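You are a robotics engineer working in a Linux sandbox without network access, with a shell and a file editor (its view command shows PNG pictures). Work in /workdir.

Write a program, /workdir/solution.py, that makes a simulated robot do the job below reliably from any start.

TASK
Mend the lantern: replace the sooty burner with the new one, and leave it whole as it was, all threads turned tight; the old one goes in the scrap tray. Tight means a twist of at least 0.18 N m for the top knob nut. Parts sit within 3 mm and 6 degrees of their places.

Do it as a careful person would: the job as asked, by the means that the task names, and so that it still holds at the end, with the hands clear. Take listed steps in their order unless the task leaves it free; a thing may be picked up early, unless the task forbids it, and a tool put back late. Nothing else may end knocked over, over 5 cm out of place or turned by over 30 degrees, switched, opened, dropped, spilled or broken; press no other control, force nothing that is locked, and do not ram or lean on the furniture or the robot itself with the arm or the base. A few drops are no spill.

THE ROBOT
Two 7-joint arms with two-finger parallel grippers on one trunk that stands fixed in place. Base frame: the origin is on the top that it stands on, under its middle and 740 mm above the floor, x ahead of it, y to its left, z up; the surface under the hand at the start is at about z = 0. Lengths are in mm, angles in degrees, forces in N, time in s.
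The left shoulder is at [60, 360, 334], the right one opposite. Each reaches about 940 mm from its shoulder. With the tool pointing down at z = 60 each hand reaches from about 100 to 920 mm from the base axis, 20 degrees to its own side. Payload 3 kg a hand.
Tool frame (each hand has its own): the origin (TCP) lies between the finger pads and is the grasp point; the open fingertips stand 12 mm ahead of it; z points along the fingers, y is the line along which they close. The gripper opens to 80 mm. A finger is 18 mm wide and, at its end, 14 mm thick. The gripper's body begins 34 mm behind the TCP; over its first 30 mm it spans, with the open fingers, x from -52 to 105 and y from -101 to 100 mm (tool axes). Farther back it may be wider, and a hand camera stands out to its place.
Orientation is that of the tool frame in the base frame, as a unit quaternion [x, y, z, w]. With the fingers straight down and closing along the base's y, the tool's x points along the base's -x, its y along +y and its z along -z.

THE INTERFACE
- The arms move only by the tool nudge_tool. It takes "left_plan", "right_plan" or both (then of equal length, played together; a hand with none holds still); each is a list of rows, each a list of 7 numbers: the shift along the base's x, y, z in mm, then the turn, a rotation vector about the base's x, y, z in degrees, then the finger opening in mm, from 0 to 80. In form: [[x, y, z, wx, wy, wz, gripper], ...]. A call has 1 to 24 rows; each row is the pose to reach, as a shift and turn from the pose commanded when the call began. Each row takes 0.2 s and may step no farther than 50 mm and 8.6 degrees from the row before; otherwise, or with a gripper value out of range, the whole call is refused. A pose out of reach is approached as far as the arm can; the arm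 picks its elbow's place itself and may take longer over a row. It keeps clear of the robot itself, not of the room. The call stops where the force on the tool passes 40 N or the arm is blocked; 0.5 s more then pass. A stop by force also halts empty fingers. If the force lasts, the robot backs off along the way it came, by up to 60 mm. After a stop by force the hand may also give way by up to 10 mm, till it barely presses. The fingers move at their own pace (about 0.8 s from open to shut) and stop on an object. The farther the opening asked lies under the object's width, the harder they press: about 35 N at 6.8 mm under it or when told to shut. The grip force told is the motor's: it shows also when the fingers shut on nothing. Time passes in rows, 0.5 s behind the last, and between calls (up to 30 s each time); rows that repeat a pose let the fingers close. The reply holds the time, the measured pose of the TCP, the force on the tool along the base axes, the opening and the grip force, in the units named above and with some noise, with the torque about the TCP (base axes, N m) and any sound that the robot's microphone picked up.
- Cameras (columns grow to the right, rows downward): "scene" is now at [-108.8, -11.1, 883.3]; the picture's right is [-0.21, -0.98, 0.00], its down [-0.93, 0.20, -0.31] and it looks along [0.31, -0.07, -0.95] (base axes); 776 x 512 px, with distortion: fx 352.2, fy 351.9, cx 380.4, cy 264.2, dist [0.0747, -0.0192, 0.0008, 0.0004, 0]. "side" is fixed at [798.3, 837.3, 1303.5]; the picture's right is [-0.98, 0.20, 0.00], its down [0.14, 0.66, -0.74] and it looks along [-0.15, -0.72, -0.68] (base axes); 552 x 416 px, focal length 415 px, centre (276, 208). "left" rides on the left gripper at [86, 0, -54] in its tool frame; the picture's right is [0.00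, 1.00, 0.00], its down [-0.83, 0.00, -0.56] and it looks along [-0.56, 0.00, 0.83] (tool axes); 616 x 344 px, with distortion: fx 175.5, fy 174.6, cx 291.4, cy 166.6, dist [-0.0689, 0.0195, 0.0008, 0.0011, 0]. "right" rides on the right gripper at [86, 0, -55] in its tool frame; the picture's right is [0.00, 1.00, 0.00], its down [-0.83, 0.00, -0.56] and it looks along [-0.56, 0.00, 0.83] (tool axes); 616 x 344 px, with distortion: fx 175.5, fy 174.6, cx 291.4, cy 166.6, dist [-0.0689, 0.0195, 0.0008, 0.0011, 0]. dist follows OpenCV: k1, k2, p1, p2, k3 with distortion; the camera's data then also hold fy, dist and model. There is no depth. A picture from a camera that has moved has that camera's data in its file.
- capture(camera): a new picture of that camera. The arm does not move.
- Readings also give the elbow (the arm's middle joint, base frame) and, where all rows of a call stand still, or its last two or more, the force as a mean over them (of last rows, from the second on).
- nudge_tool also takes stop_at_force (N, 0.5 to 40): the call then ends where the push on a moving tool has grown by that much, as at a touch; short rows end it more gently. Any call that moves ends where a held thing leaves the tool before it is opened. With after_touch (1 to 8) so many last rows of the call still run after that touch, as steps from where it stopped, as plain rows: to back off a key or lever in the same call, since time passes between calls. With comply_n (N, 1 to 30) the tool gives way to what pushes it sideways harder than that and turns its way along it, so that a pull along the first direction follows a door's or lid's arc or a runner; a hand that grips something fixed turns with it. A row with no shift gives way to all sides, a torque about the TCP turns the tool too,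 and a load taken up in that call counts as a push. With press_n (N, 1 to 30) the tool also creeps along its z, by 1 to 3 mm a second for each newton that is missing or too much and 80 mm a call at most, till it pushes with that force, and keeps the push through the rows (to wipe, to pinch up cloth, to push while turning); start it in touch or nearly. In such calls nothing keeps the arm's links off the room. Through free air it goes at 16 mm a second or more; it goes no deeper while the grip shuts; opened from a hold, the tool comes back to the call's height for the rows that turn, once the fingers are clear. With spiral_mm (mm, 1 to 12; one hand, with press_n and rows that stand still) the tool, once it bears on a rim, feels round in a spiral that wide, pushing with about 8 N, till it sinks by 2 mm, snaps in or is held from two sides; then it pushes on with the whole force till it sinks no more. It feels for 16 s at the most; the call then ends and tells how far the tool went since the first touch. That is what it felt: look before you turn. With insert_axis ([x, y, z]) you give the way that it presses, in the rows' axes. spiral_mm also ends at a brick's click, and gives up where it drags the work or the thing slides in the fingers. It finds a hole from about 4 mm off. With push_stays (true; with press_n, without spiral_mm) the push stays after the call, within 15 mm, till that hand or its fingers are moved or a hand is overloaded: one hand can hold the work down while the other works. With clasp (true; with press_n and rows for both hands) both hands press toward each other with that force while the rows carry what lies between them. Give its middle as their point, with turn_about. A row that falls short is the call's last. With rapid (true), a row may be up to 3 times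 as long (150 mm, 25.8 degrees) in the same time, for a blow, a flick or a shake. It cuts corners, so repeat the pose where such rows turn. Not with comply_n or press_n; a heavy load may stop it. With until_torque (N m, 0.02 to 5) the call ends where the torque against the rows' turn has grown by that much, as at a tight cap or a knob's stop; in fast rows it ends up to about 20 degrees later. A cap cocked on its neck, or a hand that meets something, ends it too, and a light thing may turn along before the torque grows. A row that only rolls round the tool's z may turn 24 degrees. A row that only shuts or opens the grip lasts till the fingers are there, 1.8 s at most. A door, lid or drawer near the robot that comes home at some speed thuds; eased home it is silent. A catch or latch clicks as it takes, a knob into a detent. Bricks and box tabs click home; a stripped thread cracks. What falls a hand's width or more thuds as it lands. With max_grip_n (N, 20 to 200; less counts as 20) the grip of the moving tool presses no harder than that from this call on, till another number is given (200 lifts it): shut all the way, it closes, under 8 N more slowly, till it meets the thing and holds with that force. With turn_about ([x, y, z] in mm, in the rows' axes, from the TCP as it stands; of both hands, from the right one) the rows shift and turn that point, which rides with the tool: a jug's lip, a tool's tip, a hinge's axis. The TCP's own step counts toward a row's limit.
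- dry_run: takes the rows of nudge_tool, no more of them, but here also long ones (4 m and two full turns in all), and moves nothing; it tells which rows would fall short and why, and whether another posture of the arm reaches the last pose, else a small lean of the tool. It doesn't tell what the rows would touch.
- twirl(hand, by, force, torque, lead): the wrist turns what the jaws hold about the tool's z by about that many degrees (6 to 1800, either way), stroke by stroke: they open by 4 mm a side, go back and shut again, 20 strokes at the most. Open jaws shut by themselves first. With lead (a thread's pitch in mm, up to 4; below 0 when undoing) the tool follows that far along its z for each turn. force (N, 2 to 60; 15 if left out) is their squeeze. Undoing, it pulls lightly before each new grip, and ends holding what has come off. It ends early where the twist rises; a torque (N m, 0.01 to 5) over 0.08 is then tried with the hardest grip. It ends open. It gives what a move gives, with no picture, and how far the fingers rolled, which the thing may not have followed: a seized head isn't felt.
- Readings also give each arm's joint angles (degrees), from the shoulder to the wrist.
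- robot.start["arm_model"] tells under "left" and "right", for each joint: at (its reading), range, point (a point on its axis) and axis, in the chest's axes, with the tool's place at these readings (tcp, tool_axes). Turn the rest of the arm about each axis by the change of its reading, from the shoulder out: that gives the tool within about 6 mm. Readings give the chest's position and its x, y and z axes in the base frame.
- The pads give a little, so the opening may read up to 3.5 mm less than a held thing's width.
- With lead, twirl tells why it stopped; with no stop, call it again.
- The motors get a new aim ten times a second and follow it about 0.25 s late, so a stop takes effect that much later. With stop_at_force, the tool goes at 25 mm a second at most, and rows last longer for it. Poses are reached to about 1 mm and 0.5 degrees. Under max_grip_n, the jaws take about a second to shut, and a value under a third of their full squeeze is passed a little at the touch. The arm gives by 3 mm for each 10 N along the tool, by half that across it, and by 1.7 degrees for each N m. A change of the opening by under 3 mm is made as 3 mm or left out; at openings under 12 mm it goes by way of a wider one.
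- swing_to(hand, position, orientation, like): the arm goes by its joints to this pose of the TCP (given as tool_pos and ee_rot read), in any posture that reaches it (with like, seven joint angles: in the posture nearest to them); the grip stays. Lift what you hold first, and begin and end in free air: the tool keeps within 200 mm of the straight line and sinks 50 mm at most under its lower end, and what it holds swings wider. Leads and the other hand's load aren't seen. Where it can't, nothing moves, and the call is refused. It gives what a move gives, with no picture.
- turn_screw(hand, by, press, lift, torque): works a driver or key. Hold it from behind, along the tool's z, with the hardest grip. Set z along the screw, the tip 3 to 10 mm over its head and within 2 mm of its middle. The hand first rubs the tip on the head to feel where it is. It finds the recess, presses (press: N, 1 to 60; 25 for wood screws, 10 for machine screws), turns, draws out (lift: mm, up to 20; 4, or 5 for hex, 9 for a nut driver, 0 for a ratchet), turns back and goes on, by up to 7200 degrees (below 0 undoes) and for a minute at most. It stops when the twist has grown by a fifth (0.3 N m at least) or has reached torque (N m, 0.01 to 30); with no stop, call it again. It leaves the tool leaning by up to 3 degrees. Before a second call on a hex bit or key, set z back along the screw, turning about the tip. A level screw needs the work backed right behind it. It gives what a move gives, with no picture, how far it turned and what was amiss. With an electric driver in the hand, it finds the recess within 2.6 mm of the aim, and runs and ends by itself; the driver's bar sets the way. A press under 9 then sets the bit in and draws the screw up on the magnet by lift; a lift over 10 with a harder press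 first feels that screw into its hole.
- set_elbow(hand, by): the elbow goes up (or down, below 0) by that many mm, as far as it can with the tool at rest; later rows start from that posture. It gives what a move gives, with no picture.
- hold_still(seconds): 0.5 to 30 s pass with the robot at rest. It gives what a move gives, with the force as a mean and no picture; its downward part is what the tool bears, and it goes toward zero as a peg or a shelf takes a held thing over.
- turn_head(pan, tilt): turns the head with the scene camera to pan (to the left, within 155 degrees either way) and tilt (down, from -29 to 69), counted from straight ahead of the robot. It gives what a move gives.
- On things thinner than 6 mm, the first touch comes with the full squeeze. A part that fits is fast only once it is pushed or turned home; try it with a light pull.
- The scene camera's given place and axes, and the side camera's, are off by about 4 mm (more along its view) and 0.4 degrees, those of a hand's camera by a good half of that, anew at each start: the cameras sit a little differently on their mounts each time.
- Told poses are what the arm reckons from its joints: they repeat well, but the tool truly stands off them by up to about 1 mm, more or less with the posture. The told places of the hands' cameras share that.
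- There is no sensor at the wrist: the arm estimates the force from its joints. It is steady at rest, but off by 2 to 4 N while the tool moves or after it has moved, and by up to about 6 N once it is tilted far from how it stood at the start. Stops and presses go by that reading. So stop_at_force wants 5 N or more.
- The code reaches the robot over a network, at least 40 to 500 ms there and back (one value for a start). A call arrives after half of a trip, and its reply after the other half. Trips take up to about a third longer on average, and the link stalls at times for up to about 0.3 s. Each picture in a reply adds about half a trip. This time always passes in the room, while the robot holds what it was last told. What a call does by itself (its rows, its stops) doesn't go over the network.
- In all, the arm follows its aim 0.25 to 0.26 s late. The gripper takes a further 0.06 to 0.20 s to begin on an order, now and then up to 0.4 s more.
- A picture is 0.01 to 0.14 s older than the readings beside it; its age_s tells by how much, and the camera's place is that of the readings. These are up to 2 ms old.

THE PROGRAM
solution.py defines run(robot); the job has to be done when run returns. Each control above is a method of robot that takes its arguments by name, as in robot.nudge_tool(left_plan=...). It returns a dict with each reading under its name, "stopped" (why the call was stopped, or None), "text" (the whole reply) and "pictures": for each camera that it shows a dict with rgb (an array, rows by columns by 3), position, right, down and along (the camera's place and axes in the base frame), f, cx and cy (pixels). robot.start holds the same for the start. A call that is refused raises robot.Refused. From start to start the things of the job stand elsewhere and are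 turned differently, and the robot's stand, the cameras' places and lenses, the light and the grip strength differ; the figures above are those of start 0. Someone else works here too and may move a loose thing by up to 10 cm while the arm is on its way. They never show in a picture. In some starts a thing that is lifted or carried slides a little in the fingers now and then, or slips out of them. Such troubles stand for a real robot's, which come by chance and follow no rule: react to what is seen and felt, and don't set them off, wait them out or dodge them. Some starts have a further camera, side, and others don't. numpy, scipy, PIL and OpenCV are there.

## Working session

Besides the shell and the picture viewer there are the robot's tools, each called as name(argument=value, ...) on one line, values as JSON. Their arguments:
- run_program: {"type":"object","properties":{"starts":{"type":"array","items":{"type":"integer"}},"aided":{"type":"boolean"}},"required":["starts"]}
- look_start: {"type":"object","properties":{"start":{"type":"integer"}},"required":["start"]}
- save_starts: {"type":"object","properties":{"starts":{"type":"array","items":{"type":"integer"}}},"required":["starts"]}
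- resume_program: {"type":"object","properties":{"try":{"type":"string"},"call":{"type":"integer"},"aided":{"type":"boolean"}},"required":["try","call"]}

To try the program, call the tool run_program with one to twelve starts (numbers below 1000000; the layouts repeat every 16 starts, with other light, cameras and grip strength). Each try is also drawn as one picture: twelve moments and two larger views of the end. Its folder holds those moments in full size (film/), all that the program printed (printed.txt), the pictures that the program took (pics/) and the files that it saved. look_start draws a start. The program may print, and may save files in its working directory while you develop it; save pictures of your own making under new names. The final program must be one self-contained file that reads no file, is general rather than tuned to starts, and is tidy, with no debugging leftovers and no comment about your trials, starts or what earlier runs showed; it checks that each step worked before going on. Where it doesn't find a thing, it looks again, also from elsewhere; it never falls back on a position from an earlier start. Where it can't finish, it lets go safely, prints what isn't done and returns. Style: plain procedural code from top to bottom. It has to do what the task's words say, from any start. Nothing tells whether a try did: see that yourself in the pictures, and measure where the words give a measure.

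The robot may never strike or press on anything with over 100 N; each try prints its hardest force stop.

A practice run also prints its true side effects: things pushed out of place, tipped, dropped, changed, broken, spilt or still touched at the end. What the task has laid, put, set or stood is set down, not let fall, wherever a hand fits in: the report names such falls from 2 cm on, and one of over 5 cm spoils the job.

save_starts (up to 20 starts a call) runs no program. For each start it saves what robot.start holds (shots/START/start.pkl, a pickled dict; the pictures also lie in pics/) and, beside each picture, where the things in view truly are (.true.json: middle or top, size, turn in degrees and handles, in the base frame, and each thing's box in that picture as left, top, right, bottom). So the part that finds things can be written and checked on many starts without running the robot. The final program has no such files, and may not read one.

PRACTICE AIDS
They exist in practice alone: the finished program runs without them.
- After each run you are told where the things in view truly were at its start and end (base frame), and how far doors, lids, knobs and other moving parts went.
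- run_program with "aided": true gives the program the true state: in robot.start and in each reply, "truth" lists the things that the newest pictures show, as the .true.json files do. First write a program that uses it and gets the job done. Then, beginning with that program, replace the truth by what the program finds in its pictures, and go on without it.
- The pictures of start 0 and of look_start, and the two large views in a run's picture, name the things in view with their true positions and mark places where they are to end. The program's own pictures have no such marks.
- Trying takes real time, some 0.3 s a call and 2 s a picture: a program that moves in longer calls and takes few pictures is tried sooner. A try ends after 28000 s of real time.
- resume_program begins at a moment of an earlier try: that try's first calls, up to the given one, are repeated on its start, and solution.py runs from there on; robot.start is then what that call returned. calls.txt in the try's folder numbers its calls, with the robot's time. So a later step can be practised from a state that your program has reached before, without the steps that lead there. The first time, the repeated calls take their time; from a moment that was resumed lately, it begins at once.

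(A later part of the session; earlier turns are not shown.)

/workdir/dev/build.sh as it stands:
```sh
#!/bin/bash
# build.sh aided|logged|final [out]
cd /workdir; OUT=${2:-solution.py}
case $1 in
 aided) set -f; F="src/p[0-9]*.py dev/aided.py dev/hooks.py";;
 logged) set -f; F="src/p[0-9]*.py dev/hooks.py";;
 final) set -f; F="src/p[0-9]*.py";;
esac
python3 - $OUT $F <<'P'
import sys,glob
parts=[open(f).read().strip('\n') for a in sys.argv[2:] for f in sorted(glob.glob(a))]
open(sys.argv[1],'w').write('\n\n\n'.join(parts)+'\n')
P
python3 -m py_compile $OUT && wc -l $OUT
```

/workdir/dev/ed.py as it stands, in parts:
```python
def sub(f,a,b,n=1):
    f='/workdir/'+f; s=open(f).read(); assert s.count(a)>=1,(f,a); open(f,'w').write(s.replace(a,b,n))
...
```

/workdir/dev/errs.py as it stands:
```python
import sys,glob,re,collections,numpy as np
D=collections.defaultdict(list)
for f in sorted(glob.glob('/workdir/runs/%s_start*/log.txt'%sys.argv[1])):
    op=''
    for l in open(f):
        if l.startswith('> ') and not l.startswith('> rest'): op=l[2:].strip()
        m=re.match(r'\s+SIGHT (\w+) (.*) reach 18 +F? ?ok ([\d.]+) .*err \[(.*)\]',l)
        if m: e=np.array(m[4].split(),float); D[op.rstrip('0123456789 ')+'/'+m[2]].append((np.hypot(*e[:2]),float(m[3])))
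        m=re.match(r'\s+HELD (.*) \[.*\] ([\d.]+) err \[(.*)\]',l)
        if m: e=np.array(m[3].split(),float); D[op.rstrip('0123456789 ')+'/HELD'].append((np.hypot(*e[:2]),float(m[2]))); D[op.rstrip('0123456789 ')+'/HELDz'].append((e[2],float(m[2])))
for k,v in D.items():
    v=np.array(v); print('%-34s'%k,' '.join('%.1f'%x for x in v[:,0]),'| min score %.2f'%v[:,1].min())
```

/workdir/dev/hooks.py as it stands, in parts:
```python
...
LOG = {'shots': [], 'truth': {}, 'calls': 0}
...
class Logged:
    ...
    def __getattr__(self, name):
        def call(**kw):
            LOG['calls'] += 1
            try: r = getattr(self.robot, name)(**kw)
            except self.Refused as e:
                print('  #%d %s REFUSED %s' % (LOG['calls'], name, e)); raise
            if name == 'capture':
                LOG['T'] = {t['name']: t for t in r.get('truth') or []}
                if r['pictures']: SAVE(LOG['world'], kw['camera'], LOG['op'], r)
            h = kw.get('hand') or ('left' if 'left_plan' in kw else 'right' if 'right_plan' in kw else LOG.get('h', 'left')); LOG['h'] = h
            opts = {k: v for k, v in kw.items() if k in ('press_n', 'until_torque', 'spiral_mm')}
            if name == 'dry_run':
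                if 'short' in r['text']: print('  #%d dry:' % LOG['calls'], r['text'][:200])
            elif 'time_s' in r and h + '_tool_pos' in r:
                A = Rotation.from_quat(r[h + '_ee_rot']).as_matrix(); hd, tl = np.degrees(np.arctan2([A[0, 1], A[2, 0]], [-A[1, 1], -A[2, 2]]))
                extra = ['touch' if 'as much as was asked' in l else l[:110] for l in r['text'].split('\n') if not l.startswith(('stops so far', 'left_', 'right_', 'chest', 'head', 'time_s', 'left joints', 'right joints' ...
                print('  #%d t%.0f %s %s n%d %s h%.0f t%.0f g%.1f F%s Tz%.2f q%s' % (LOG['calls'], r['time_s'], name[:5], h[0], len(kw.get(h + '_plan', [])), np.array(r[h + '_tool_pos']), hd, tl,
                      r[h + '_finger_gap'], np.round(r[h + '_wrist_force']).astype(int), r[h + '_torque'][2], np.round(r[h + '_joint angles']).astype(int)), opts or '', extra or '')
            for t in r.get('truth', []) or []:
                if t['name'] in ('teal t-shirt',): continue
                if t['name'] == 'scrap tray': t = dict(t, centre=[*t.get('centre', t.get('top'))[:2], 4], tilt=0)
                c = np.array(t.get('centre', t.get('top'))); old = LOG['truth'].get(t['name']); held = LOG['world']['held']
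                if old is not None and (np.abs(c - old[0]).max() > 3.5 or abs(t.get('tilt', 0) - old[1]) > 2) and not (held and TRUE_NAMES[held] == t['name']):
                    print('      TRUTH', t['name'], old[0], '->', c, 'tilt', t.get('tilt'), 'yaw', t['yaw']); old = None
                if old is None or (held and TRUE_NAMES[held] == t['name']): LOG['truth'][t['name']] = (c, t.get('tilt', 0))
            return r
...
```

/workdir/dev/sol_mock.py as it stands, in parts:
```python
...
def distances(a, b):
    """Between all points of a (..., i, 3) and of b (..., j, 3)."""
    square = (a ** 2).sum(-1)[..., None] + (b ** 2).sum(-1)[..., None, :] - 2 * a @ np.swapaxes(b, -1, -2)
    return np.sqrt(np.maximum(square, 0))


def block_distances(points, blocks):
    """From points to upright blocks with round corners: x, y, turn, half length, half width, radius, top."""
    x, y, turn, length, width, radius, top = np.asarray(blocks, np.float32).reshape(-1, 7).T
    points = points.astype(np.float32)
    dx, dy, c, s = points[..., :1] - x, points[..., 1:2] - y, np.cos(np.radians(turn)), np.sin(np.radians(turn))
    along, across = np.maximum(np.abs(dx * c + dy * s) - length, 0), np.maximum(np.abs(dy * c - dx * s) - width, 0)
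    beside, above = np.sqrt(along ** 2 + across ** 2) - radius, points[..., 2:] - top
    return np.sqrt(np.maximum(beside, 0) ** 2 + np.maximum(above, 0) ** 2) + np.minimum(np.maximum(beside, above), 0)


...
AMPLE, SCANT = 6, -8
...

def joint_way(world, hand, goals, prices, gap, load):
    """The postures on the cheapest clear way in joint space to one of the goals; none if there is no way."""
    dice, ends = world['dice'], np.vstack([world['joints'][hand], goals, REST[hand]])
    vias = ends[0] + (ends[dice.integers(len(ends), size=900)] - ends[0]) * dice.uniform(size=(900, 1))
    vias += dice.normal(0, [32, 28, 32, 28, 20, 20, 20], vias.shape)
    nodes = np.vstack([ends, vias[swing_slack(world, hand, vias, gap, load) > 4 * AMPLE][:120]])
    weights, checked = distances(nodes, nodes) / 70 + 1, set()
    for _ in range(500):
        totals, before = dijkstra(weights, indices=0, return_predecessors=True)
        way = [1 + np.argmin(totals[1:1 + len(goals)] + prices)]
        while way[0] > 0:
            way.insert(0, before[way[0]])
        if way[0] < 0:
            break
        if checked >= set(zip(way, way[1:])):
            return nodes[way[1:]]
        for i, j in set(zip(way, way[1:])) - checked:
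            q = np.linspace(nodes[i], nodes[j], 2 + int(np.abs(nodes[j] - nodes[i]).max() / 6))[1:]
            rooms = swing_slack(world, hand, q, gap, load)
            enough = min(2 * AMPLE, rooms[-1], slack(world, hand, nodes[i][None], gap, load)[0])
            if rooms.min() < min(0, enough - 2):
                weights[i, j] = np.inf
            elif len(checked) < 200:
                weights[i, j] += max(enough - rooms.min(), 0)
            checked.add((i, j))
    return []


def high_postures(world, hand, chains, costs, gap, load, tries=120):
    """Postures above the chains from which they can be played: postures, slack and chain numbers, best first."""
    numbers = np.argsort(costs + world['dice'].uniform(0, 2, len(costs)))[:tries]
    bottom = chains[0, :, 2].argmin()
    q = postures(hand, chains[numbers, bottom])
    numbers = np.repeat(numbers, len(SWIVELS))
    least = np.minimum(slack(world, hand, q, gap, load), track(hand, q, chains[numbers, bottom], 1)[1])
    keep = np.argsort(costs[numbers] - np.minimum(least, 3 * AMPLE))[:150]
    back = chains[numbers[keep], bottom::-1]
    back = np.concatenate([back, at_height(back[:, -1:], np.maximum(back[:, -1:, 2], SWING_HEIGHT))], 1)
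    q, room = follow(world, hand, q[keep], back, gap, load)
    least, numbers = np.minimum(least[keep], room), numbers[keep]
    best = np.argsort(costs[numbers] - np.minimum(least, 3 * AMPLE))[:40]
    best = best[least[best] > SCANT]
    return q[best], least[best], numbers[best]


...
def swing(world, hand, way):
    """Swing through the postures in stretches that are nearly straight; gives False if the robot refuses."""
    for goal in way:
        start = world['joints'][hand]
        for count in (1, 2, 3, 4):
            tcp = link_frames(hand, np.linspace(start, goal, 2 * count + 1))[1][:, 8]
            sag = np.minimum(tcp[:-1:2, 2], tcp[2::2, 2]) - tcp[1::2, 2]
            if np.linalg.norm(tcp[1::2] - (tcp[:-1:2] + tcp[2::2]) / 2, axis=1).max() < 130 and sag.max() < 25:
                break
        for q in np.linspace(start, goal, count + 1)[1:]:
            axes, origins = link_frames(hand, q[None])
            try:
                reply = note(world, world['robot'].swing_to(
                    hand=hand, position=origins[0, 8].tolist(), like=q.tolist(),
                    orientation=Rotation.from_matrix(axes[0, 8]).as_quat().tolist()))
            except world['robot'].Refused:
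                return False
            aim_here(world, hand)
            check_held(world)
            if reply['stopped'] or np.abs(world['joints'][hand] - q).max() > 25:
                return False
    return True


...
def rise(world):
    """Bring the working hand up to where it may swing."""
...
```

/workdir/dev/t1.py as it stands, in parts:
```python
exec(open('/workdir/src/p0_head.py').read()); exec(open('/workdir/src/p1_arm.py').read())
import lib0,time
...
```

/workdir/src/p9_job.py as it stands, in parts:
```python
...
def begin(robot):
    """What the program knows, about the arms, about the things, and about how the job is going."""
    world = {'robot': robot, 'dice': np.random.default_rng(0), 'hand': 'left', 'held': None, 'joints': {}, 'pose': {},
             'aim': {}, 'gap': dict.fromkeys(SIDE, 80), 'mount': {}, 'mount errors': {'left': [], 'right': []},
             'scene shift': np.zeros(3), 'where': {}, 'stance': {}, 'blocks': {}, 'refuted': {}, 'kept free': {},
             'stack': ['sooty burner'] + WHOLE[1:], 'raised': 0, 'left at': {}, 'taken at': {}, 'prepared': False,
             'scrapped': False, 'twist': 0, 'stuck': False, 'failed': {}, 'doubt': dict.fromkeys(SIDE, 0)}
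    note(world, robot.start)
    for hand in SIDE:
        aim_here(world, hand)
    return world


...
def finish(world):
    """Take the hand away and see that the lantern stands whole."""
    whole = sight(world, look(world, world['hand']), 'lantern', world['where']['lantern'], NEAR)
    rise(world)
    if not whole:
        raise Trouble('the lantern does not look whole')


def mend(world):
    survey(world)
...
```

```bash
cd /workdir; for a in "2 215" "15 189" "18 220"; do set -- $a; grep -B4 -A7 "#$2 dry" runs/029_start$1/log.txt | cut -c1-200; echo; done; grep -B3 -A3 'REFUSED' runs/029_start14/log.txt | cut -c1-170; cat dev/why.py | head -40
```

```text
  #212 t385 nudge l n1 [159.9  -0.4  26.9] h120 t50 g49.6 F[-2 -1  3] Tz0.13 q[ 29  44  40 122 -17  75  26]  
  #213 t387 nudge l n3 [160.4  -0.4  81.5] h120 t50 g49.6 F[-3 -1  2] Tz-0.05 q[ 26  36  44 125 -13  79  24]  
    SIGHT left mantle reach 18  ok 0.85 [159.3  -0.3   0. ] [0. 0.] err [-0.7  0.7  0. ]
> take sooty burner
  #215 dry: left hand would fall short: row 4 (row 4: the arm would meet the robot's body; short by 41.0 mm and 0.0 degrees; no clear posture reaches the last pose from here; it does with the tool tur
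  #216 dry: left hand would fall short: row 4 (row 4: the arm would meet the robot's body; short by 18.0 mm and 0.0 degrees; no clear posture reaches the last pose from here; it does with the tool tur
  #218 t392 nudge l n13 [ 128.9 -192.5  245.2] h175 t61 g43.5 F[-2 -1  0] Tz0.23 q[ 25  34  48 108  31  78  54]  
    SIGHT left lantern reach 18  ok 0.77 [ 125.9 -193.     0. ] [0. 0.] err [-0.6 -0.9  0. ]
  #220 t393 nudge l n1 [ 129.1 -193.2  245.1] h175 t61 g43.5 F[-2 -1  0] Tz0.23 q[ 25  34  48 108  31  78  54]  
  #221 t395 nudge l n4 [ 129.1 -193.5  131.2] h175 t61 g43.5 F[-2 -2 -1] Tz0.19 q[ 30  46  42 107  27  69  49]  
  #222 t397 nudge l n6 [ 129.2 -193.1  103.2] h175 t61 g43.5 F[-2 -2  0] Tz0.32 q[ 32  49  41 106  26  68  48]  
  #223 t398 nudge l n1 [ 129.2 -192.8  103.2] h175 t61 g20.7 F[-2 -2  0] Tz0.31 q[ 32  49  41 106  26  67  48]  

  #186 t390 nudge l n1 [ 140.  -100.7   27.3] h135 t50 g50.0 F[-1 -1  5] Tz0.16 q[ 94  46 -24 105  36  86   4]  
  #187 t392 nudge l n3 [140.2 -99.9  82.5] h135 t50 g50.0 F[-1  0  2] Tz0.02 q[ 94  39 -25 107  33  89   6]  
    SIGHT left mantle reach 18  ok 0.88 [ 140.3 -100.8    0. ] [0. 0.] err [0.3 0.2 0. ]
> take sooty burner
  #189 dry: left hand would fall short: row 4 (row 4: the arm would meet the robot's body; short by 19.0 mm and 0.0 degrees; no clear posture reaches the last pose from here; it does with the tool tur
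  #191 t397 nudge l n10 [  29.1 -141.8  244.4] h170 t61 g45.0 F[-1 -1  3] Tz-0.05 q[100  16 -26 120  57  90  37]  
    SIGHT left lantern reach 18  ok 0.74 [  26.6 -142.     0. ] [0. 0.] err [-0.4 -1.   0. ]
  #193 t399 nudge l n1 [  29.4 -141.9  244.7] h170 t61 g45.0 F[-1 -1  4] Tz-0.06 q[100  16 -26 120  57  90  37]  
  #194 t400 nudge l n4 [  29.7 -142.   131.2] h170 t61 g45.0 F[-1  1  6] Tz0.26 q[ 98  30 -24 118  63  86  27]  
  #195 t403 nudge l n6 [  29.7 -142.4  103.7] h170 t61 g45.0 F[-3 -1  3] Tz0.03 q[ 98  34 -24 117  65  85  24]  
  #196 t405 nudge l n1 [  29.8 -142.4  103.7] h170 t61 g21.0 F[-3 -1  3] Tz0.03 q[ 98  34 -24 117  65  85  24]  
  #197 t408 nudge l n11 [  29.7 -142.1  245.5] h170 t61 g21.0 F[-2  0  2] Tz-0.06 q[100  16 -26 120  57  90  37]  

  #217 t380 nudge l n1 [200.2 -19.9  27. ] h135 t50 g49.5 F[-1 -1  2] Tz-0.08 q[ 92  42 -29 116  32  81  -5]  
  #218 t381 nudge l n3 [200.3 -19.4  82.3] h135 t50 g49.5 F[0 0 2] Tz-0.04 q[ 94  34 -31 119  28  85  -2]  
    SIGHT left mantle reach 18  ok 0.89 [200.  -19.5   0. ] [0. 0.] err [0.  0.5 0. ]
> take sooty burner
  #220 dry: left hand would fall short: row 4 (row 4: the arm would meet the robot's body; short by 37.0 mm and 0.0 degrees; no clear posture reaches the last pose from here; it does with the tool tur
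  #222 t385 nudge l n10 [ 130.3 -190.9  245.4] h170 t61 g44.5 F[ 0 -2  1] Tz0.10 q[ 94  31 -33 100  58 104  35]  
    SIGHT left lantern reach 18  ok 0.75 [ 126.2 -191.8    0. ] [0. 0.] err [-0.3 -0.7  0. ]
  #224 t387 nudge l n1 [ 129.1 -191.7  245.1] h170 t61 g44.5 F[1 0 1] Tz0.23 q[ 94  31 -32 100  58 104  35]  
  #225 t388 nudge l n4 [ 129.5 -191.7  131.4] h170 t61 g44.5 F[ 0 -1  0] Tz0.27 q[ 92  43 -30  99  62  98  27]  
  #226 t390 nudge l n6 [ 129.5 -192.   103.7] h170 t61 g44.5 F[ 1 -1  1] Tz0.17 q[ 91  46 -28  98  62  97  25]  
  #227 t392 nudge l n1 [ 129.5 -192.   103.6] h170 t61 g21.0 F[ 1 -1  1] Tz0.18 q[ 91  46 -28  98  62  97  25]  
  #228 t395 nudge l n11 [ 129.5 -191.6  245. ] h170 t61 g21.0 F[ 0 -2  0] Tz-0.01 q[ 93  31 -32 100  58 104  35]  

  #86 t192 nudge l n2 [ 108.8 -139.9  245. ] h122 t0 g27.9 F[-2  0 -1] Tz-0.01 q[ -2  52  96 129 -56  71  66]  
> park nut
  #87 t195 nudge l n3 [  39.9 -140.1  330.1] h122 t0 g27.9 F[-1 -1  0] Tz0.12 q[  2  49 106 124 -48  79  70]  
  #88 swing_to REFUSED it found no way there; nothing moved
  #89 t200 swing l n0 [ 136.9 -133.7  378. ] h132 t3 g27.9 F[ 1 -2 -1] Tz0.03 q[ 13   5  78 109 -21  91  48]  
  #90 t203 swing l n0 [260.1  60.  330.2] h165 t-0 g27.9 F[ 0  0 -1] Tz-0.06 q[  1 -51  48 149  36  74  10]  
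  #92 t206 nudge l n7 [240.3  60.2  72.6] h180 t0 g27.9 F[-2  0  0] Tz0.05 q[-33 -30 108 158  69  31  11]  
def why(world,hand,q,gap=80):
    q=q[None]; centres,radii,link=arm_balls(hand,q,gap); c=centres[0]; tcp=link_frames(hand,q)[1][0,8]; out=[]
    o,orad,ol=arm_balls(OTHER[hand],world['joints'][OTHER[hand]][None]); o=o[0]; outer=link>=3
    D=distances(c[outer],o)-orad-24-radii[outer,None]; i,j=np.unravel_index(D.argmin(),D.shape); out.append((D.min(),f'other{link[outer][i]}-{ol[j]}'))
    D=distances(c[outer],MAST[:,:3])-MAST[:,3]-18-radii[outer,None]; i,j=np.unravel_index(D.argmin(),D.shape); out.append((D.min(),f'mast{link[outer][i]}z{MAST[j,2]:.0f}r{MAST[j,3]:.0f}'))
    D=distances(c[link>=6],c[link<=2])-radii[link<=2]-radii[link>=6,None]-24; i,j=np.unravel_index(D.argmin(),D.shape); out.append((D.min(),f'self{link[link>=6][i]}-{link[link<=2][j]}'))
    m=np.minimum(q[0]-LOWEST,HIGHEST-q[0])-5; out.append((m.min(),f'q{m.argmin()+1}'))
    B=np.vstack(list(world['blocks'].values())); N=[k for k,v in world['blocks'].items() for _ in v]; hd=np.hypot(*(tcp[:2]-B[:,:2]).T)<12
    D=block_distances(c[outer],B)-(radii+np.where(link==8,5,14))[outer,None]; D=np.where(hd&(link==8)[outer,None],99,D); i,j=np.unravel_index(D.argmin(),D.shape); out.append((D.min(),f'{N[j]}{link[outer][i]}'))
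    arm=outer&(link<8); out.append(((c[arm,2]-radii[arm]-14).min(),'table'))
    out.append(((c[outer,0]-radii[outer]+330).min(),'back'))
    return ' '.join('%s:%.0f'%(n,v) for v,n in sorted(out)[:3])
```

```bash
cd /workdir; cat dev/ed.py; cp -r src src_v4; python3 - <<'E'
import sys; sys.path.insert(0,'dev')
from ed import *
sub('src/p1_arm.py','''    along, across = np.maximum(np.abs(dx * c + dy * s) - length, 0), np.maximum(np.abs(dy * c - dx * s) - width, 0)
    beside, above = np.sqrt(along ** 2 + across ** 2) - radius, points[..., 2:] - top
    return np.sqrt(np.maximum(beside, 0) ** 2 + np.maximum(above, 0) ** 2) + np.minimum(np.maximum(beside, above), 0)
''','''    beside = corner_distance(np.abs(dx * c + dy * s) - length, np.abs(dy * c - dx * s) - width) - radius
    return corner_distance(beside, points[..., 2:] - top)
''')
sub('src/p1_arm.py','''def block_distances(points, blocks):''','''def corner_distance(a, b):
    """From the quadrant in which a and b are both below zero; negative inside."""
    return np.sqrt(np.maximum(a, 0) ** 2 + np.maximum(b, 0) ** 2) + np.minimum(np.maximum(a, b), 0)


def block_distances(points, blocks):''')
sub('src/p2_plan.py','''def joint_way(world''','''def shun(world, hand, q):
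    """The price of postures near those at which the robot has refused to go on."""
    return 10 * (distances(q, np.reshape(world['refused'][hand], (-1, 7))) < 30).sum(1)


def joint_way(world''')
sub('src/p2_plan.py','''                weights[i, j] += max(enough - rooms.min(), 0)
''','''                weights[i, j] += max(enough - rooms.min(), 0) + shun(world, hand, q[len(q) // 2:]).max()
''')
sub('src/p2_plan.py','''    least, numbers = np.minimum(least[keep], room), numbers[keep]
    best = np.argsort(costs[numbers] - np.minimum(least, 3 * AMPLE))[:40]
''','''    least, numbers = np.minimum(least[keep], room).clip(max=3 * AMPLE) - shun(world, hand, q), numbers[keep]
    best = np.argsort(costs[numbers] - least)[:40]
''')
sub('src/p3_move.py','''            except world['robot'].Refused:
                return False
''','''            except world['robot'].Refused:
                world['refused'][hand] += [q, (q + world['joints'][hand]) / 2]
                return False
''')
sub('src/p3_move.py','''        rise(world)
        high, rooms, numbers = high_postures(world, hand, chains, costs, gap, load)
        if len(high):
            prices = costs[numbers] - np.minimum(rooms, 3 * AMPLE)
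            swing(world, hand, joint_way(world, hand, high, prices, gap, load))
''','''        if ways and not better and attempt:
            world['refused'][hand].append(world['joints'][hand])
        rise(world)
        high, rooms, numbers = high_postures(world, hand, chains, costs, gap, load)
        if len(high):
            swing(world, hand, joint_way(world, hand, high, costs[numbers] - rooms, gap, load))
''')
sub('src/p9_job.py',"""'scrapped': False, 'twist': 0,""","""'refused': {'left': [], 'right': []},
             'scrapped': False, 'twist': 0,""")
sub('dev/hooks.py',"""print('  #%d %s REFUSED %s' % (LOG['calls'], name, e)); raise""","""print('  #%d %s REFUSED %s' % (LOG['calls'], name, e), np.array(kw.get('position', 0)), np.round(kw.get('like', 0))); LOG['calls'] -= 1; raise""")
E
grep -n "min(rooms\[0\]" src/p3_move.py; dev/build.sh aided dev/sol_mock.py; cd dev; time OMP_NUM_THREADS=1 timeout 500 python3 mock.py 0 0 5 10 13 2>&1 | tail -8 | cut -c1-200
```

```text
def sub(f,a,b,n=1):
    f='/workdir/'+f; s=open(f).read(); assert s.count(a)>=1,(f,a); open(f,'w').write(s.replace(a,b,n))
def cut(f,a,b,new):
    """replace from the start of a up to the start of b (None: the end)"""
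    f='/workdir/'+f; s=open(f).read(); i=s.index(a); j=s.index(b,i+1) if b else len(s); open(f,'w').write(s[:i]+new+s[j:])
171:            better = len(rooms) and attempt < 2 and min(rooms[0], 2 * AMPLE) - costs[numbers[0]] > score + 5
1871 dev/sol_mock.py
0 t 977 calls 593 swings 60 rests 8 worst (-6, 'stand8:-6', 17) setbacks 0 twist 2210 cpu 43 [] 
5 t 810 calls 435 swings 67 rests 10 worst (1, 'other8-2:1', 369) setbacks 0 twist 2208 cpu 34 [] 
10 t 895 calls 557 swings 43 rests 6 worst (-7, 'self8-2:-7', 20) setbacks 0 twist 2210 cpu 31 [] 
13 t 684 calls 391 swings 30 rests 7 worst (1, 'q7:1', 368) setbacks 0 twist 2208 cpu 29 [] 
real	2m18.325s
user	2m6.528s
sys	0m7.347s
```

```bash
cd /workdir; dev/build.sh logged
```

```text
1843 solution.py
```

run_program(starts=[0,1,2,10,13,15], aided=true)

```text
start 0: the program ran to its end; ended at 979 s after 569 calls; force stops 0; side effects: none; picture: runs/030_start0/film.png
truly, at the start (base frame, mm): hire lantern tank middle [92.0, -191.0, 99.0], turned -157.0 degrees; burner middle [127.0, -545.0, 18.0], turned -15.0 degrees; lantern shade middle [93.0, -190.0, 175.0], turned -157.0 degrees; top knob nut middle [93.0, -190.0, 200.0], turned -157.0 degrees; sooty burner middle [93.0, -190.0, 87.0], turned -157.0 degrees; scrap tray top [184.0, 220.0, 4.0], turned -54.0 degrees; teal t-shirt middle [571.0, -566.0, 37.0], its own corners (two of the hem, then the upper outer ends) [[492.0, -570.0, 6.0], [564.0, -562.0, 6.0], [620.0, -664.0, 6.0], [516.0, -489.0, 6.0]], the middle of its top edge [655.0, -588.0, 10.0], 21% lying open; washing basket middle [568.0, -575.0, 40.0], turned -90.0 degrees; lantern leaflet middle [328.0, -175.0, 133.0], turned -98.0 degrees; spare part stand middle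 [171.0, -493.0, 11.0], turned -103.0 degrees
truly, at the end (base frame, mm): hire lantern tank middle [92.0, -195.0, 99.0], turned -158.0 degrees; burner middle [92.0, -196.0, 87.0], turned 130.0 degrees; lantern shade middle [92.0, -194.0, 175.0], turned -160.0 degrees; top knob nut middle [92.0, -195.0, 200.0], turned -32.0 degrees; sooty burner middle [191.0, 220.0, 16.0], turned 115.0 degrees; scrap tray top [184.0, 220.0, 4.0], turned -54.0 degrees; lantern leaflet middle [328.0, -175.0, 133.0], turned -98.0 degrees; spare part stand middle [172.0, -489.0, 11.0], turned -104.0 degrees
cpu 44  twist 0.29

start 1: the program ran to its end; ended at 764 s after 420 calls; force stops 0; side effects: none; picture: runs/030_start1/film.png
truly, at the start (base frame, mm): hire lantern tank middle [164.0, -171.0, 99.0], turned -125.0 degrees; burner middle [195.0, -345.0, 21.0], turned -171.0 degrees; lantern shade middle [165.0, -170.0, 175.0], turned -125.0 degrees; top knob nut middle [165.0, -170.0, 200.0], turned -125.0 degrees; sooty burner middle [165.0, -170.0, 87.0], turned -125.0 degrees; scrap tray top [229.0, 334.0, 4.0], turned -98.0 degrees; lantern leaflet middle [440.0, 58.0, 133.0], turned -82.0 degrees; teal t-shirt middle [621.0, -416.0, 37.0], its own corners (two of the hem, then the upper outer ends) [[542.0, -420.0, 6.0], [614.0, -412.0, 6.0], [670.0, -514.0, 6.0], [566.0, -339.0, 6.0]], the middle of its top edge [705.0, -438.0, 10.0], 21% lying open; washing basket middle [618.0, -425.0, 40.0], turned -90.0 degrees; spare part stand middle [230.0, -383.0, 11.0], turned -115.0 degrees
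truly, at the end (base frame, mm): hire lantern tank middle [167.0, -171.0, 99.0], turned -118.0 degrees; burner middle [167.0, -171.0, 87.0], turned -123.0 degrees; lantern shade middle [168.0, -170.0, 175.0], turned -111.0 degrees; top knob nut middle [168.0, -171.0, 200.0], turned -8.0 degrees; sooty burner middle [237.0, 334.0, 16.0], turned -102.0 degrees; scrap tray top [229.0, 334.0, 4.0], turned -98.0 degrees; spare part stand middle [230.0, -383.0, 11.0], turned -115.0 degrees; lantern leaflet middle [440.0, 58.0, 133.0], turned -82.0 degrees
cpu 42 SETBACK Missed('nut') twist 0.28

start 2: the program ran to its end; ended at 897 s after 500 calls; force stops 0; side effects: none; picture: runs/030_start2/film.png
truly, at the start (base frame, mm): hire lantern tank middle [127.0, -193.0, 99.0], turned -62.0 degrees; burner middle [193.0, -412.0, 18.0], turned -150.0 degrees; gauze mantle middle [126.0, -192.0, 117.0], turned -62.0 degrees; lantern globe middle [126.0, -192.0, 110.0], turned -62.0 degrees; heat shield middle [126.0, -192.0, 153.0], turned -62.0 degrees; lantern shade middle [126.0, -192.0, 175.0], turned -62.0 degrees; top knob nut middle [126.0, -192.0, 200.0], turned -62.0 degrees; sooty burner middle [126.0, -192.0, 87.0], turned -62.0 degrees; scrap tray top [250.0, 214.0, 4.0], turned -114.0 degrees; lantern leaflet middle [425.0, -141.0, 133.0], turned -87.0 degrees
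truly, at the end (base frame, mm): hire lantern tank middle [127.0, -194.0, 99.0], turned -71.0 degrees; burner middle [127.0, -194.0, 87.0], turned -63.0 degrees; gauze mantle middle [127.0, -194.0, 117.0], turned -72.0 degrees; lantern globe middle [127.0, -195.0, 110.0], turned -71.0 degrees; heat shield middle [127.0, -194.0, 153.0], turned -77.0 degrees; lantern shade middle [127.0, -194.0, 175.0], turned -82.0 degrees; top knob nut middle [127.0, -193.0, 200.0], turned 44.0 degrees; sooty burner middle [259.0, 212.0, 16.0], turned -57.0 degrees; scrap tray top [250.0, 214.0, 4.0], turned -114.0 degrees; lantern leaflet middle [425.0, -141.0, 133.0], turned -87.0 degrees; spare part stand middle [207.0, -480.0, 11.0], turned -110.0 degrees
cpu 40  twist 0.29

start 10: the program ran to its end; ended at 1060 s after 635 calls; force stops 0; side effects: none; picture: runs/030_start10/film.png
truly, at the start (base frame, mm): hire lantern tank middle [87.0, -199.0, 99.0], turned -74.0 degrees; burner middle [195.0, -335.0, 21.0], turned -146.0 degrees; gauze mantle middle [87.0, -198.0, 117.0], turned -74.0 degrees; lantern globe middle [87.0, -198.0, 110.0], turned -74.0 degrees; lantern shade middle [87.0, -198.0, 175.0], turned -74.0 degrees; top knob nut middle [87.0, -198.0, 200.0], turned -74.0 degrees; sooty burner middle [87.0, -198.0, 87.0], turned -74.0 degrees; scrap tray top [225.0, 337.0, 4.0], turned -105.0 degrees; lantern leaflet middle [376.0, 14.0, 133.0], turned -91.0 degrees; spare part stand middle [231.0, -336.0, 11.0], turned -102.0 degrees; teal t-shirt middle [621.0, -416.0, 37.0], its own corners (two of the hem, then the upper outer ends) [[542.0, -420.0, 6.0], [614.0, -412.0, 6.0], [670.0, -514.0, 6.0], [566.0, -339.0, 6.0]], the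 middle of its top edge [705.0, -438.0, 10.0], 21% lying open
truly, at the end (base frame, mm): hire lantern tank middle [86.0, -197.0, 99.0], turned -73.0 degrees; lantern shade middle [86.0, -196.0, 175.0], turned -179.0 degrees; top knob nut middle [86.0, -196.0, 200.0], turned 71.0 degrees; sooty burner middle [231.0, 337.0, 16.0], turned -113.0 degrees; scrap tray top [225.0, 337.0, 4.0], turned -105.0 degrees; spare part stand middle [231.0, -336.0, 11.0], turned -102.0 degrees; lantern leaflet middle [376.0, 14.0, 133.0], turned -91.0 degrees
cpu 38 SETBACK Dropped('mantle') twist 0.33

start 13: the program ran to its end; ended at 868 s after 403 calls; force stops 0; side effects: none; picture: runs/030_start13/film.png
truly, at the start (base frame, mm): hire lantern tank middle [129.0, 128.0, 99.0], turned -147.0 degrees; burner middle [164.0, -265.0, 21.0], turned 90.0 degrees; lantern globe middle [129.0, 128.0, 110.0], turned -147.0 degrees; lantern shade middle [129.0, 128.0, 175.0], turned -147.0 degrees; top knob nut middle [129.0, 128.0, 200.0], turned -147.0 degrees; sooty burner middle [129.0, 128.0, 87.0], turned -147.0 degrees; scrap tray top [263.0, 412.0, 4.0], turned -72.0 degrees; lantern leaflet middle [444.0, 84.0, 133.0], turned -81.0 degrees; scrap tray middle [263.0, 412.0, 15.0], turned -72.0 degrees
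truly, at the end (base frame, mm): hire lantern tank middle [129.0, 126.0, 99.0], turned -149.0 degrees; heat shield middle [130.0, 126.0, 153.0], turned -150.0 degrees; slotted chimney middle [130.0, 126.0, 160.0], turned 92.0 degrees; lantern shade middle [130.0, 125.0, 175.0], turned 59.0 degrees; top knob nut middle [130.0, 126.0, 200.0], turned -39.0 degrees; sooty burner middle [267.0, 417.0, 16.0], turned -63.0 degrees; scrap tray top [263.0, 412.0, 4.0], turned -72.0 degrees; lantern leaflet middle [444.0, 84.0, 133.0], turned -81.0 degrees
cpu 37  twist 0.26

start 15: the program ran to its end; ended at 906 s after 440 calls; force stops 0; side effects: none; picture: runs/030_start15/film.png
truly, at the start (base frame, mm): hire lantern tank middle [27.0, -142.0, 99.0], turned -93.0 degrees; burner middle [146.0, -481.0, 19.0], turned 69.0 degrees; lantern shade middle [27.0, -141.0, 175.0], turned -93.0 degrees; top knob nut middle [27.0, -141.0, 200.0], turned -93.0 degrees; scrap tray top [225.0, 196.0, 4.0], turned -70.0 degrees; lantern leaflet middle [372.0, -171.0, 133.0], turned -80.0 degrees; teal t-shirt middle [571.0, -566.0, 37.0], its own corners (two of the hem, then the upper outer ends) [[492.0, -570.0, 6.0], [564.0, -562.0, 6.0], [620.0, -664.0, 6.0], [516.0, -489.0, 6.0]], the middle of its top edge [655.0, -588.0, 10.0], 21% lying open; washing basket middle [568.0, -575.0, 40.0], turned -90.0 degrees; spare part stand middle [192.0, -521.0, 11.0], turned -111.0 degrees
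truly, at the end (base frame, mm): hire lantern tank middle [30.0, -143.0, 99.0], turned -93.0 degrees; lantern shade middle [30.0, -142.0, 175.0], turned -88.0 degrees; top knob nut middle [30.0, -142.0, 200.0], turned 11.0 degrees; sooty burner middle [227.0, 197.0, 16.0], turned -141.0 degrees; scrap tray top [225.0, 196.0, 4.0], turned -70.0 degrees; lantern leaflet middle [372.0, -171.0, 133.0], turned -80.0 degrees
cpu 52 SETBACK Missed('burner') | SETBACK Missed('burner') twist 0.31
```

View /workdir/runs/030_start13/film.png

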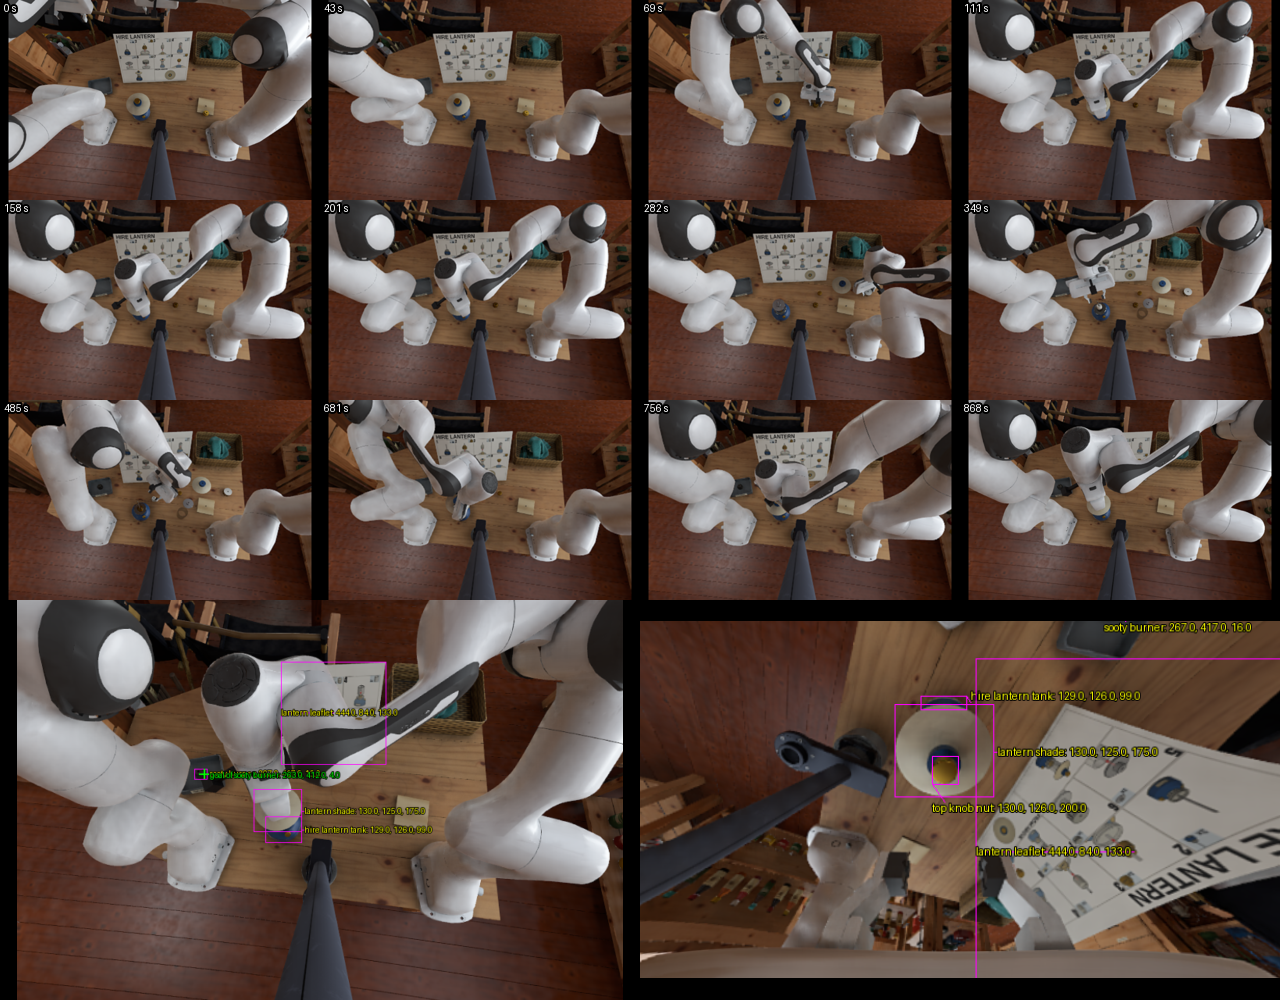

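```bash
cd /workdir; python3 dev/errs.py 030 | sed -n '17,60p'; for s in 0 1 2 10 13 15; do echo "== $s"; grep -E 'SETBACK|NO |REFUSED|^The|^Not' runs/030_start$s/log.txt | cut -c1-170;  grep '^twist' runs/030_start$s/log.txt | tail -9 | awk '{printf "%s(%s,%s) ", $2,$4,$6}'; echo; done
```

```text
scrap sooty burner/HELD            2.0 1.3 0.4 1.3 1.6 0.6 | min score 0.48
scrap sooty burner/HELDz           -15.1 -13.9 -11.9 -14.6 -15.1 -12.5 | min score 0.48
scrap sooty burner/tray            2.2 2.3 1.4 1.5 2.5 2.2 | min score 0.66
find_loose sooty burner/sooty burner 0.4 0.3 0.8 0.8 0.5 0.2 | min score 0.67
take burner/burner                 0.6 0.2 0.5 0.4 0.6 0.4 | min score 0.75
thread burner/HELD                 1.0 0.4 0.8 0.5 0.2 0.3 | min score 0.46
thread burner/HELDz                -1.0 0.5 -0.2 -0.2 -0.1 -0.1 | min score 0.46
thread burner/lantern              2.2 1.0 1.7 4.2 2.2 1.9 | min score 0.26
take mantle/mantle                 0.9 0.1 0.2 0.3 0.6 0.5 | min score 0.84
thread mantle/HELD                 0.2 0.7 0.7 0.2 0.7 0.2 | min score 0.77
thread mantle/HELDz                0.3 -0.6 0.3 -0.2 0.5 0.1 | min score 0.77
thread mantle/lantern              2.1 1.4 1.1 1.3 1.5 1.4 | min score 0.52
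take globe/globe                   0.3 0.4 0.8 0.8 0.7 0.3 | min score 0.60
thread globe/HELD                  0.6 2.5 0.5 0.2 0.2 0.7 | min score 0.41
thread globe/HELDz                 -0.1 -5.8 -0.3 -0.5 -0.4 -1.0 | min score 0.41
thread globe/lantern               2.6 6.2 2.7 1.5 1.7 2.7 | min score 0.30
take shield/shield                 0.3 0.1 0.4 1.1 0.9 0.8 | min score 0.70
thread shield/HELD                 1.3 1.0 0.4 0.8 1.0 1.5 | min score 0.59
thread shield/HELDz                1.5 0.0 0.7 0.6 0.3 -1.9 | min score 0.59
thread shield/lantern              1.7 1.8 1.7 0.7 0.8 1.5 | min score 0.51
take chimney/chimney               0.5 0.7 0.5 0.5 0.2 0.5 | min score 0.52
thread chimney/HELD                1.3 1.2 1.2 1.0 1.3 1.3 | min score 0.58
thread chimney/HELDz               0.9 -1.2 0.7 1.1 1.4 -1.1 | min score 0.58
thread chimney/lantern             0.8 2.3 2.3 1.7 1.3 1.9 | min score 0.54
take shade/shade                   0.1 0.7 0.3 0.9 0.6 0.7 | min score 0.91
thread shade/HELD                  0.6 0.8 0.4 0.6 0.7 0.8 | min score 0.67
thread shade/HELDz                 -0.2 0.1 -0.2 0.0 -0.8 -0.6 | min score 0.67
thread shade/lantern               1.0 1.0 1.7 1.4 1.4 2.4 | min score 0.30
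take nut/nut                       3.0 0.4 0.2 1.6 0.4 0.6 | min score 0.68
seat_nut/HELD                      1.5 2.2 0.6 0.9 0.6 1.3 | min score 0.40
seat_nut/HELDz                     2.0 -1.3 -0.1 -0.3 0.7 0.5 | min score 0.40
seat_nut/lantern                   0.7 1.0 0.4 0.6 0.4 0.4 | min score 0.65
finish/lantern                     0.9 0.4 0.9 1.6 0.1 0.9 | min score 0.69
== 0
The lantern is mended.
0.21(-154.0,-27.0) -0.03(-154.0,32.0) -0.04(-154.0,92.0) -0.02(-154.0,143.0) -0.08(-154.0,162.0) 0.05(-154.0,-178.0) 0.15(-154.0,-159.0) 0.45(-155.0,-140.0) 0.27(-158.0,-126.0) 
== 1
    SIGHT left nut reach 18  NO 0.03 true [317.   10.    0.5]
SETBACK Missed('nut')
The lantern is mended.
0.05(-116.0,157.0) 0.01(-116.0,-29.0) -0.01(-116.0,145.0) -0.08(-116.0,165.0) 0.00(-116.0,-175.0) 0.08(-116.0,-155.0) 0.19(-116.0,-133.0) 0.38(-117.0,-118.0) 0.26(-118.0,-110.0) 
== 2
The lantern is mended.
-0.05(-61.0,169.0) -0.02(-61.0,-171.0) 0.07(-61.0,-151.0) 0.19(-61.0,-131.0) 0.23(-61.0,-125.0) 0.14(-62.0,-121.0) 0.14(-65.0,-119.0) 0.32(-70.0,-115.0) 0.42(-71.0,-115.0) 
== 10
SETBACK Dropped('mantle')
The lantern is mended.
0.04(-72.0,15.0) -0.01(-72.0,75.0) -0.01(-72.0,125.0) -0.05(-72.0,145.0) -0.01(-72.0,165.0) 0.11(-72.0,-175.0) 0.09(-72.0,-160.0) 0.45(-72.0,-144.0) 0.45(-73.0,-144.0) 
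== 13
The lantern is mended.
0.00(-148.0,162.0) 0.02(-148.0,-24.0) -0.01(-148.0,150.0) 0.01(-148.0,170.0) 0.05(-148.0,-164.0) 0.06(-148.0,-144.0) 0.19(-148.0,-124.0) 0.26(-149.0,-121.0) 0.32(-149.0,-110.0) 
== 15
SETBACK Missed('burner')
    SIGHT right burner reach 18  NO 0.28 true [ 122. -470.    0.]
SETBACK Missed('burner')
The lantern is mended.
0.04(-93.0,160.0) -0.01(-93.0,-26.0) 0.06(-93.0,148.0) 0.00(-93.0,168.0) 0.06(-93.0,-173.0) 0.05(-93.0,-153.0) 0.14(-92.0,-128.0) 0.37(-92.0,-117.0) 0.42(-93.0,-104.0) 
```

```bash
cd /workdir; sed -n '/^> relay/,/^> reserve/p' runs/030_start15/log.txt | cut -c1-165 | sed 's/q\[.*\]  / /' | head -50; echo; grep -B12 -A14 "Dropped" runs/030_start10/log.txt | cut -c1-150 | sed 's/q\[.*\]  / /'
```

```text
> relay burner
> pick_anyhow burner
  #13 t35 nudge r n9 [ 146.4 -482.9   83.6] h155 t54 g58.0 F[0 2 1] Tz0.26  
    SIGHT right burner reach 18  ok 0.69 [ 144.7 -480.6    5.8] [168.  26.] err [-1.3  0.4 -1.2]
  #15 t37 nudge r n4 [ 148.3 -482.9   47.6] h155 t54 g58.0 F[-1  2 -1] Tz0.25  
  #16 t40 nudge r n5 [ 148.8 -482.3   24.1] h155 t53 g58.0 F[-1  3  0] Tz0.35  ['touch']
      TRUTH burner [ 146. -481.   19.] -> [ 143. -480.   18.] tilt 23 yaw 69.0
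  #17 t42 nudge r n1 [ 148.8 -482.4   24. ] h155 t53 g12.0 F[-1  2  0] Tz0.27  
      TRUTH burner [ 143. -480.   18.] -> [ 122. -470.   12.] tilt 0 yaw 32.0
  #18 t44 nudge r n1 [ 148.9 -482.4   24. ] h155 t53 g58.5 F[-1  2  0] Tz0.29  
  #19 t45 nudge r n3 [ 148.6 -482.9   83.3] h155 t53 g58.5 F[ 0  1 -2] Tz0.08  
SETBACK Missed('burner')
> relay burner
> pick_anyhow burner
  #20 t51 nudge r n8 [ 219.1 -482.7  330.3] h135 t53 g58.5 F[ 1  2 -1] Tz0.10  
  #21 t53 swing r n0 [ 146.6 -483.6  329.9] h125 t53 g58.5 F[0 2 0] Tz0.09  
  #23 t56 nudge r n7 [ 147.9 -484.1   83.6] h125 t53 g58.5 F[-1  1 -1] Tz0.03  
    SIGHT right burner reach 18  NO 0.28 true [ 122. -470.    0.]
    SIGHT right burner reach 140  ok 0.78 [ 120.8 -470.     0. ] [0. 0.] err [-1.2  0.   0. ]
SETBACK Missed('burner')
> relay burner
> pick_anyhow burner
  #26 t64 nudge r n11 [ 123.5 -473.6   78.3] h125 t53 g58.5 F[0 2 0] Tz0.19  
    SIGHT right burner reach 18  ok 0.87 [ 121. -470.    0.] [0. 0.] err [-1.  0.  0.]
  #28 t67 nudge r n4 [ 124.  -473.1   42. ] h125 t53 g58.5 F[-1  2 -2] Tz0.09  
  #29 t69 nudge r n5 [ 123.6 -473.2   23.6] h125 t53 g58.5 F[ 0  2 -1] Tz0.12  ['touch']
  #30 t70 nudge r n2 [ 123.8 -473.6   23.7] h125 t53 g58.5 F[-1  1 -1] Tz0.06  ['touch']
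  #31 t72 nudge r n1 [ 123.8 -473.5   23.6] h125 t53 g33.0 F[-1  1 -1] Tz0.05  
  #32 t74 nudge r n3 [ 123.1 -473.1   63.2] h125 t53 g33.0 F[-1  1  0] Tz-0.01  
> park burner
  #33 t77 nudge r n9 [ 123.4 -544.   330.2] h125 t53 g33.0 F[ 0  1 -2] Tz0.07  
  #34 t80 swing r n0 [ 445.6 -435.6  352.2] h-135 t58 g33.0 F[-1  0 -1] Tz0.15  
  #35 t83 swing r n0 [416.5 123.1 329.4] h-45 t53 g33.0 F[-1  1  0] Tz-0.06  
  #37 t86 nudge r n7 [418.2 122.9  78.2] h-45 t53 g33.0 F[0 0 1] Tz-0.01  
  #38 t88 nudge r n2 [417.8 122.6  34.4] h-45 t53 g33.0 F[ 1 -1  0] Tz-0.12  
  #39 t90 nudge r n16 [417.8 122.2  23.4] h-45 t53 g33.0 F[-1 -1  1] Tz0.11  ['touch']
  #40 t92 nudge r n9 [417.9 122.3  23.4] h-45 t53 g33.0 F[-1 -1  1] Tz-0.01  ['touch']
  #41 t94 nudge r n1 [417.8 122.3  23.3] h-45 t53 g44.0 F[-1 -1  1] Tz0.01  
  #42 t95 nudge r n2 [417.9 122.5  73. ] h-45 t53 g44.0 F[0 0 1] Tz-0.15  
    SIGHT right burner reach 18  ok 0.85 [421.3 119.9   0. ] [0. 0.] err [ 1.3 -0.1  0. ]
> reserve

  #311 dry: left hand would fall short: row 4 (row 4: the arm would meet the robot's body; short by 6.0 mm and 0.0 degrees; no clear posture reaches t
  #313 t512 nudge l n24 [  86.5 -197.4  290. ] h-150 t50 g50.0 F[ 0 -1 -1] Tz0.03  
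  #314 t513 nudge l n1 [  86.6 -197.5  245.1] h-150 t50 g50.0 F[-1 -1  0] Tz0.18  
    SIGHT left lantern reach 18  ok 0.70 [  85.7 -197.     0. ] [0. 0.] err [ 0. -2.  0.]
  #316 t514 nudge l n1 [  86.2 -197.4  244.8] h-150 t50 g50.0 F[-1 -1  0] Tz0.14  
  #317 t516 nudge l n4 [  86.  -196.4  153.5] h-150 t50 g50.0 F[ 0 -3 -1] Tz-0.12  
  #318 t518 nudge l n6 [  85.5 -197.1  126.1] h-150 t50 g50.0 F[-2 -1  0] Tz0.25  
  #319 t520 nudge l n1 [  85.6 -196.9  125.5] h-150 t50 g27.5 F[-1 -1  1] Tz0.24  
  #320 t522 nudge l n9 [  85.8 -197.3  180.7] h-150 t50 g17.7 F[-2  0 -3] Tz0.20  ['stopped in row 5 (left hand): the h
  #321 t523 nudge l n1 [  85.8 -197.3  180.7] h-150 t50 g49.6 F[-2  1 -2] Tz0.28  
  #322 t524 nudge l n3 [  86.2 -196.7  245. ] h-150 t50 g49.6 F[-1  0 -2] Tz0.15  
> find_loose mantle
SETBACK Dropped('mantle')
> take mantle
  #324 t527 nudge l n3 [  86.4 -197.   330. ] h-170 t50 g49.6 F[-2 -2 -2] Tz0.06  
  #325 t530 swing l n0 [  86.1 -197.2  330.3] h-150 t50 g49.6 F[-1 -2  1] Tz-0.05  
  #327 t531 nudge l n2 [  85.5 -197.   245.2] h-150 t50 g49.6 F[-1 -2  0] Tz0.16  
    SIGHT left lantern reach 18  ok 0.63 [  85.2 -196.6    0. ] [0. 0.] err [-0.5 -1.6  0. ]
  #329 t532 nudge l n1 [  85.4 -197.   244.9] h-150 t50 g49.6 F[-1 -2  0] Tz0.12  
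  #330 t534 nudge l n4 [  84.5 -196.   153.4] h-150 t50 g49.6 F[-1 -1  0] Tz0.08  
  #331 t536 nudge l n6 [  84.9 -196.6  125.6] h-150 t50 g49.6 F[ 0 -1 -1] Tz-0.01  
  #332 t538 nudge l n1 [  84.8 -196.8  125.8] h-150 t50 g25.8 F[-1 -1 -2] Tz0.00  
  #333 t541 nudge l n9 [  84.7 -196.5  245.6] h-150 t50 g25.8 F[-1 -1 -1] Tz-0.09  
> park mantle
  #335 t544 nudge l n9 [160.  -59.6  82.2] h-135 t50 g25.8 F[ 0 -2 -1] Tz0.06  
  #336 t545 nudge l n2 [160.  -60.   42.5] h-135 t50 g25.8 F[ 0 -1 -1] Tz0.06  
  #337 t548 nudge l n16 [160.1 -59.9  26.7] h-135 t50 g25.8 F[-1  0  1] Tz0.18  ['touch']
```

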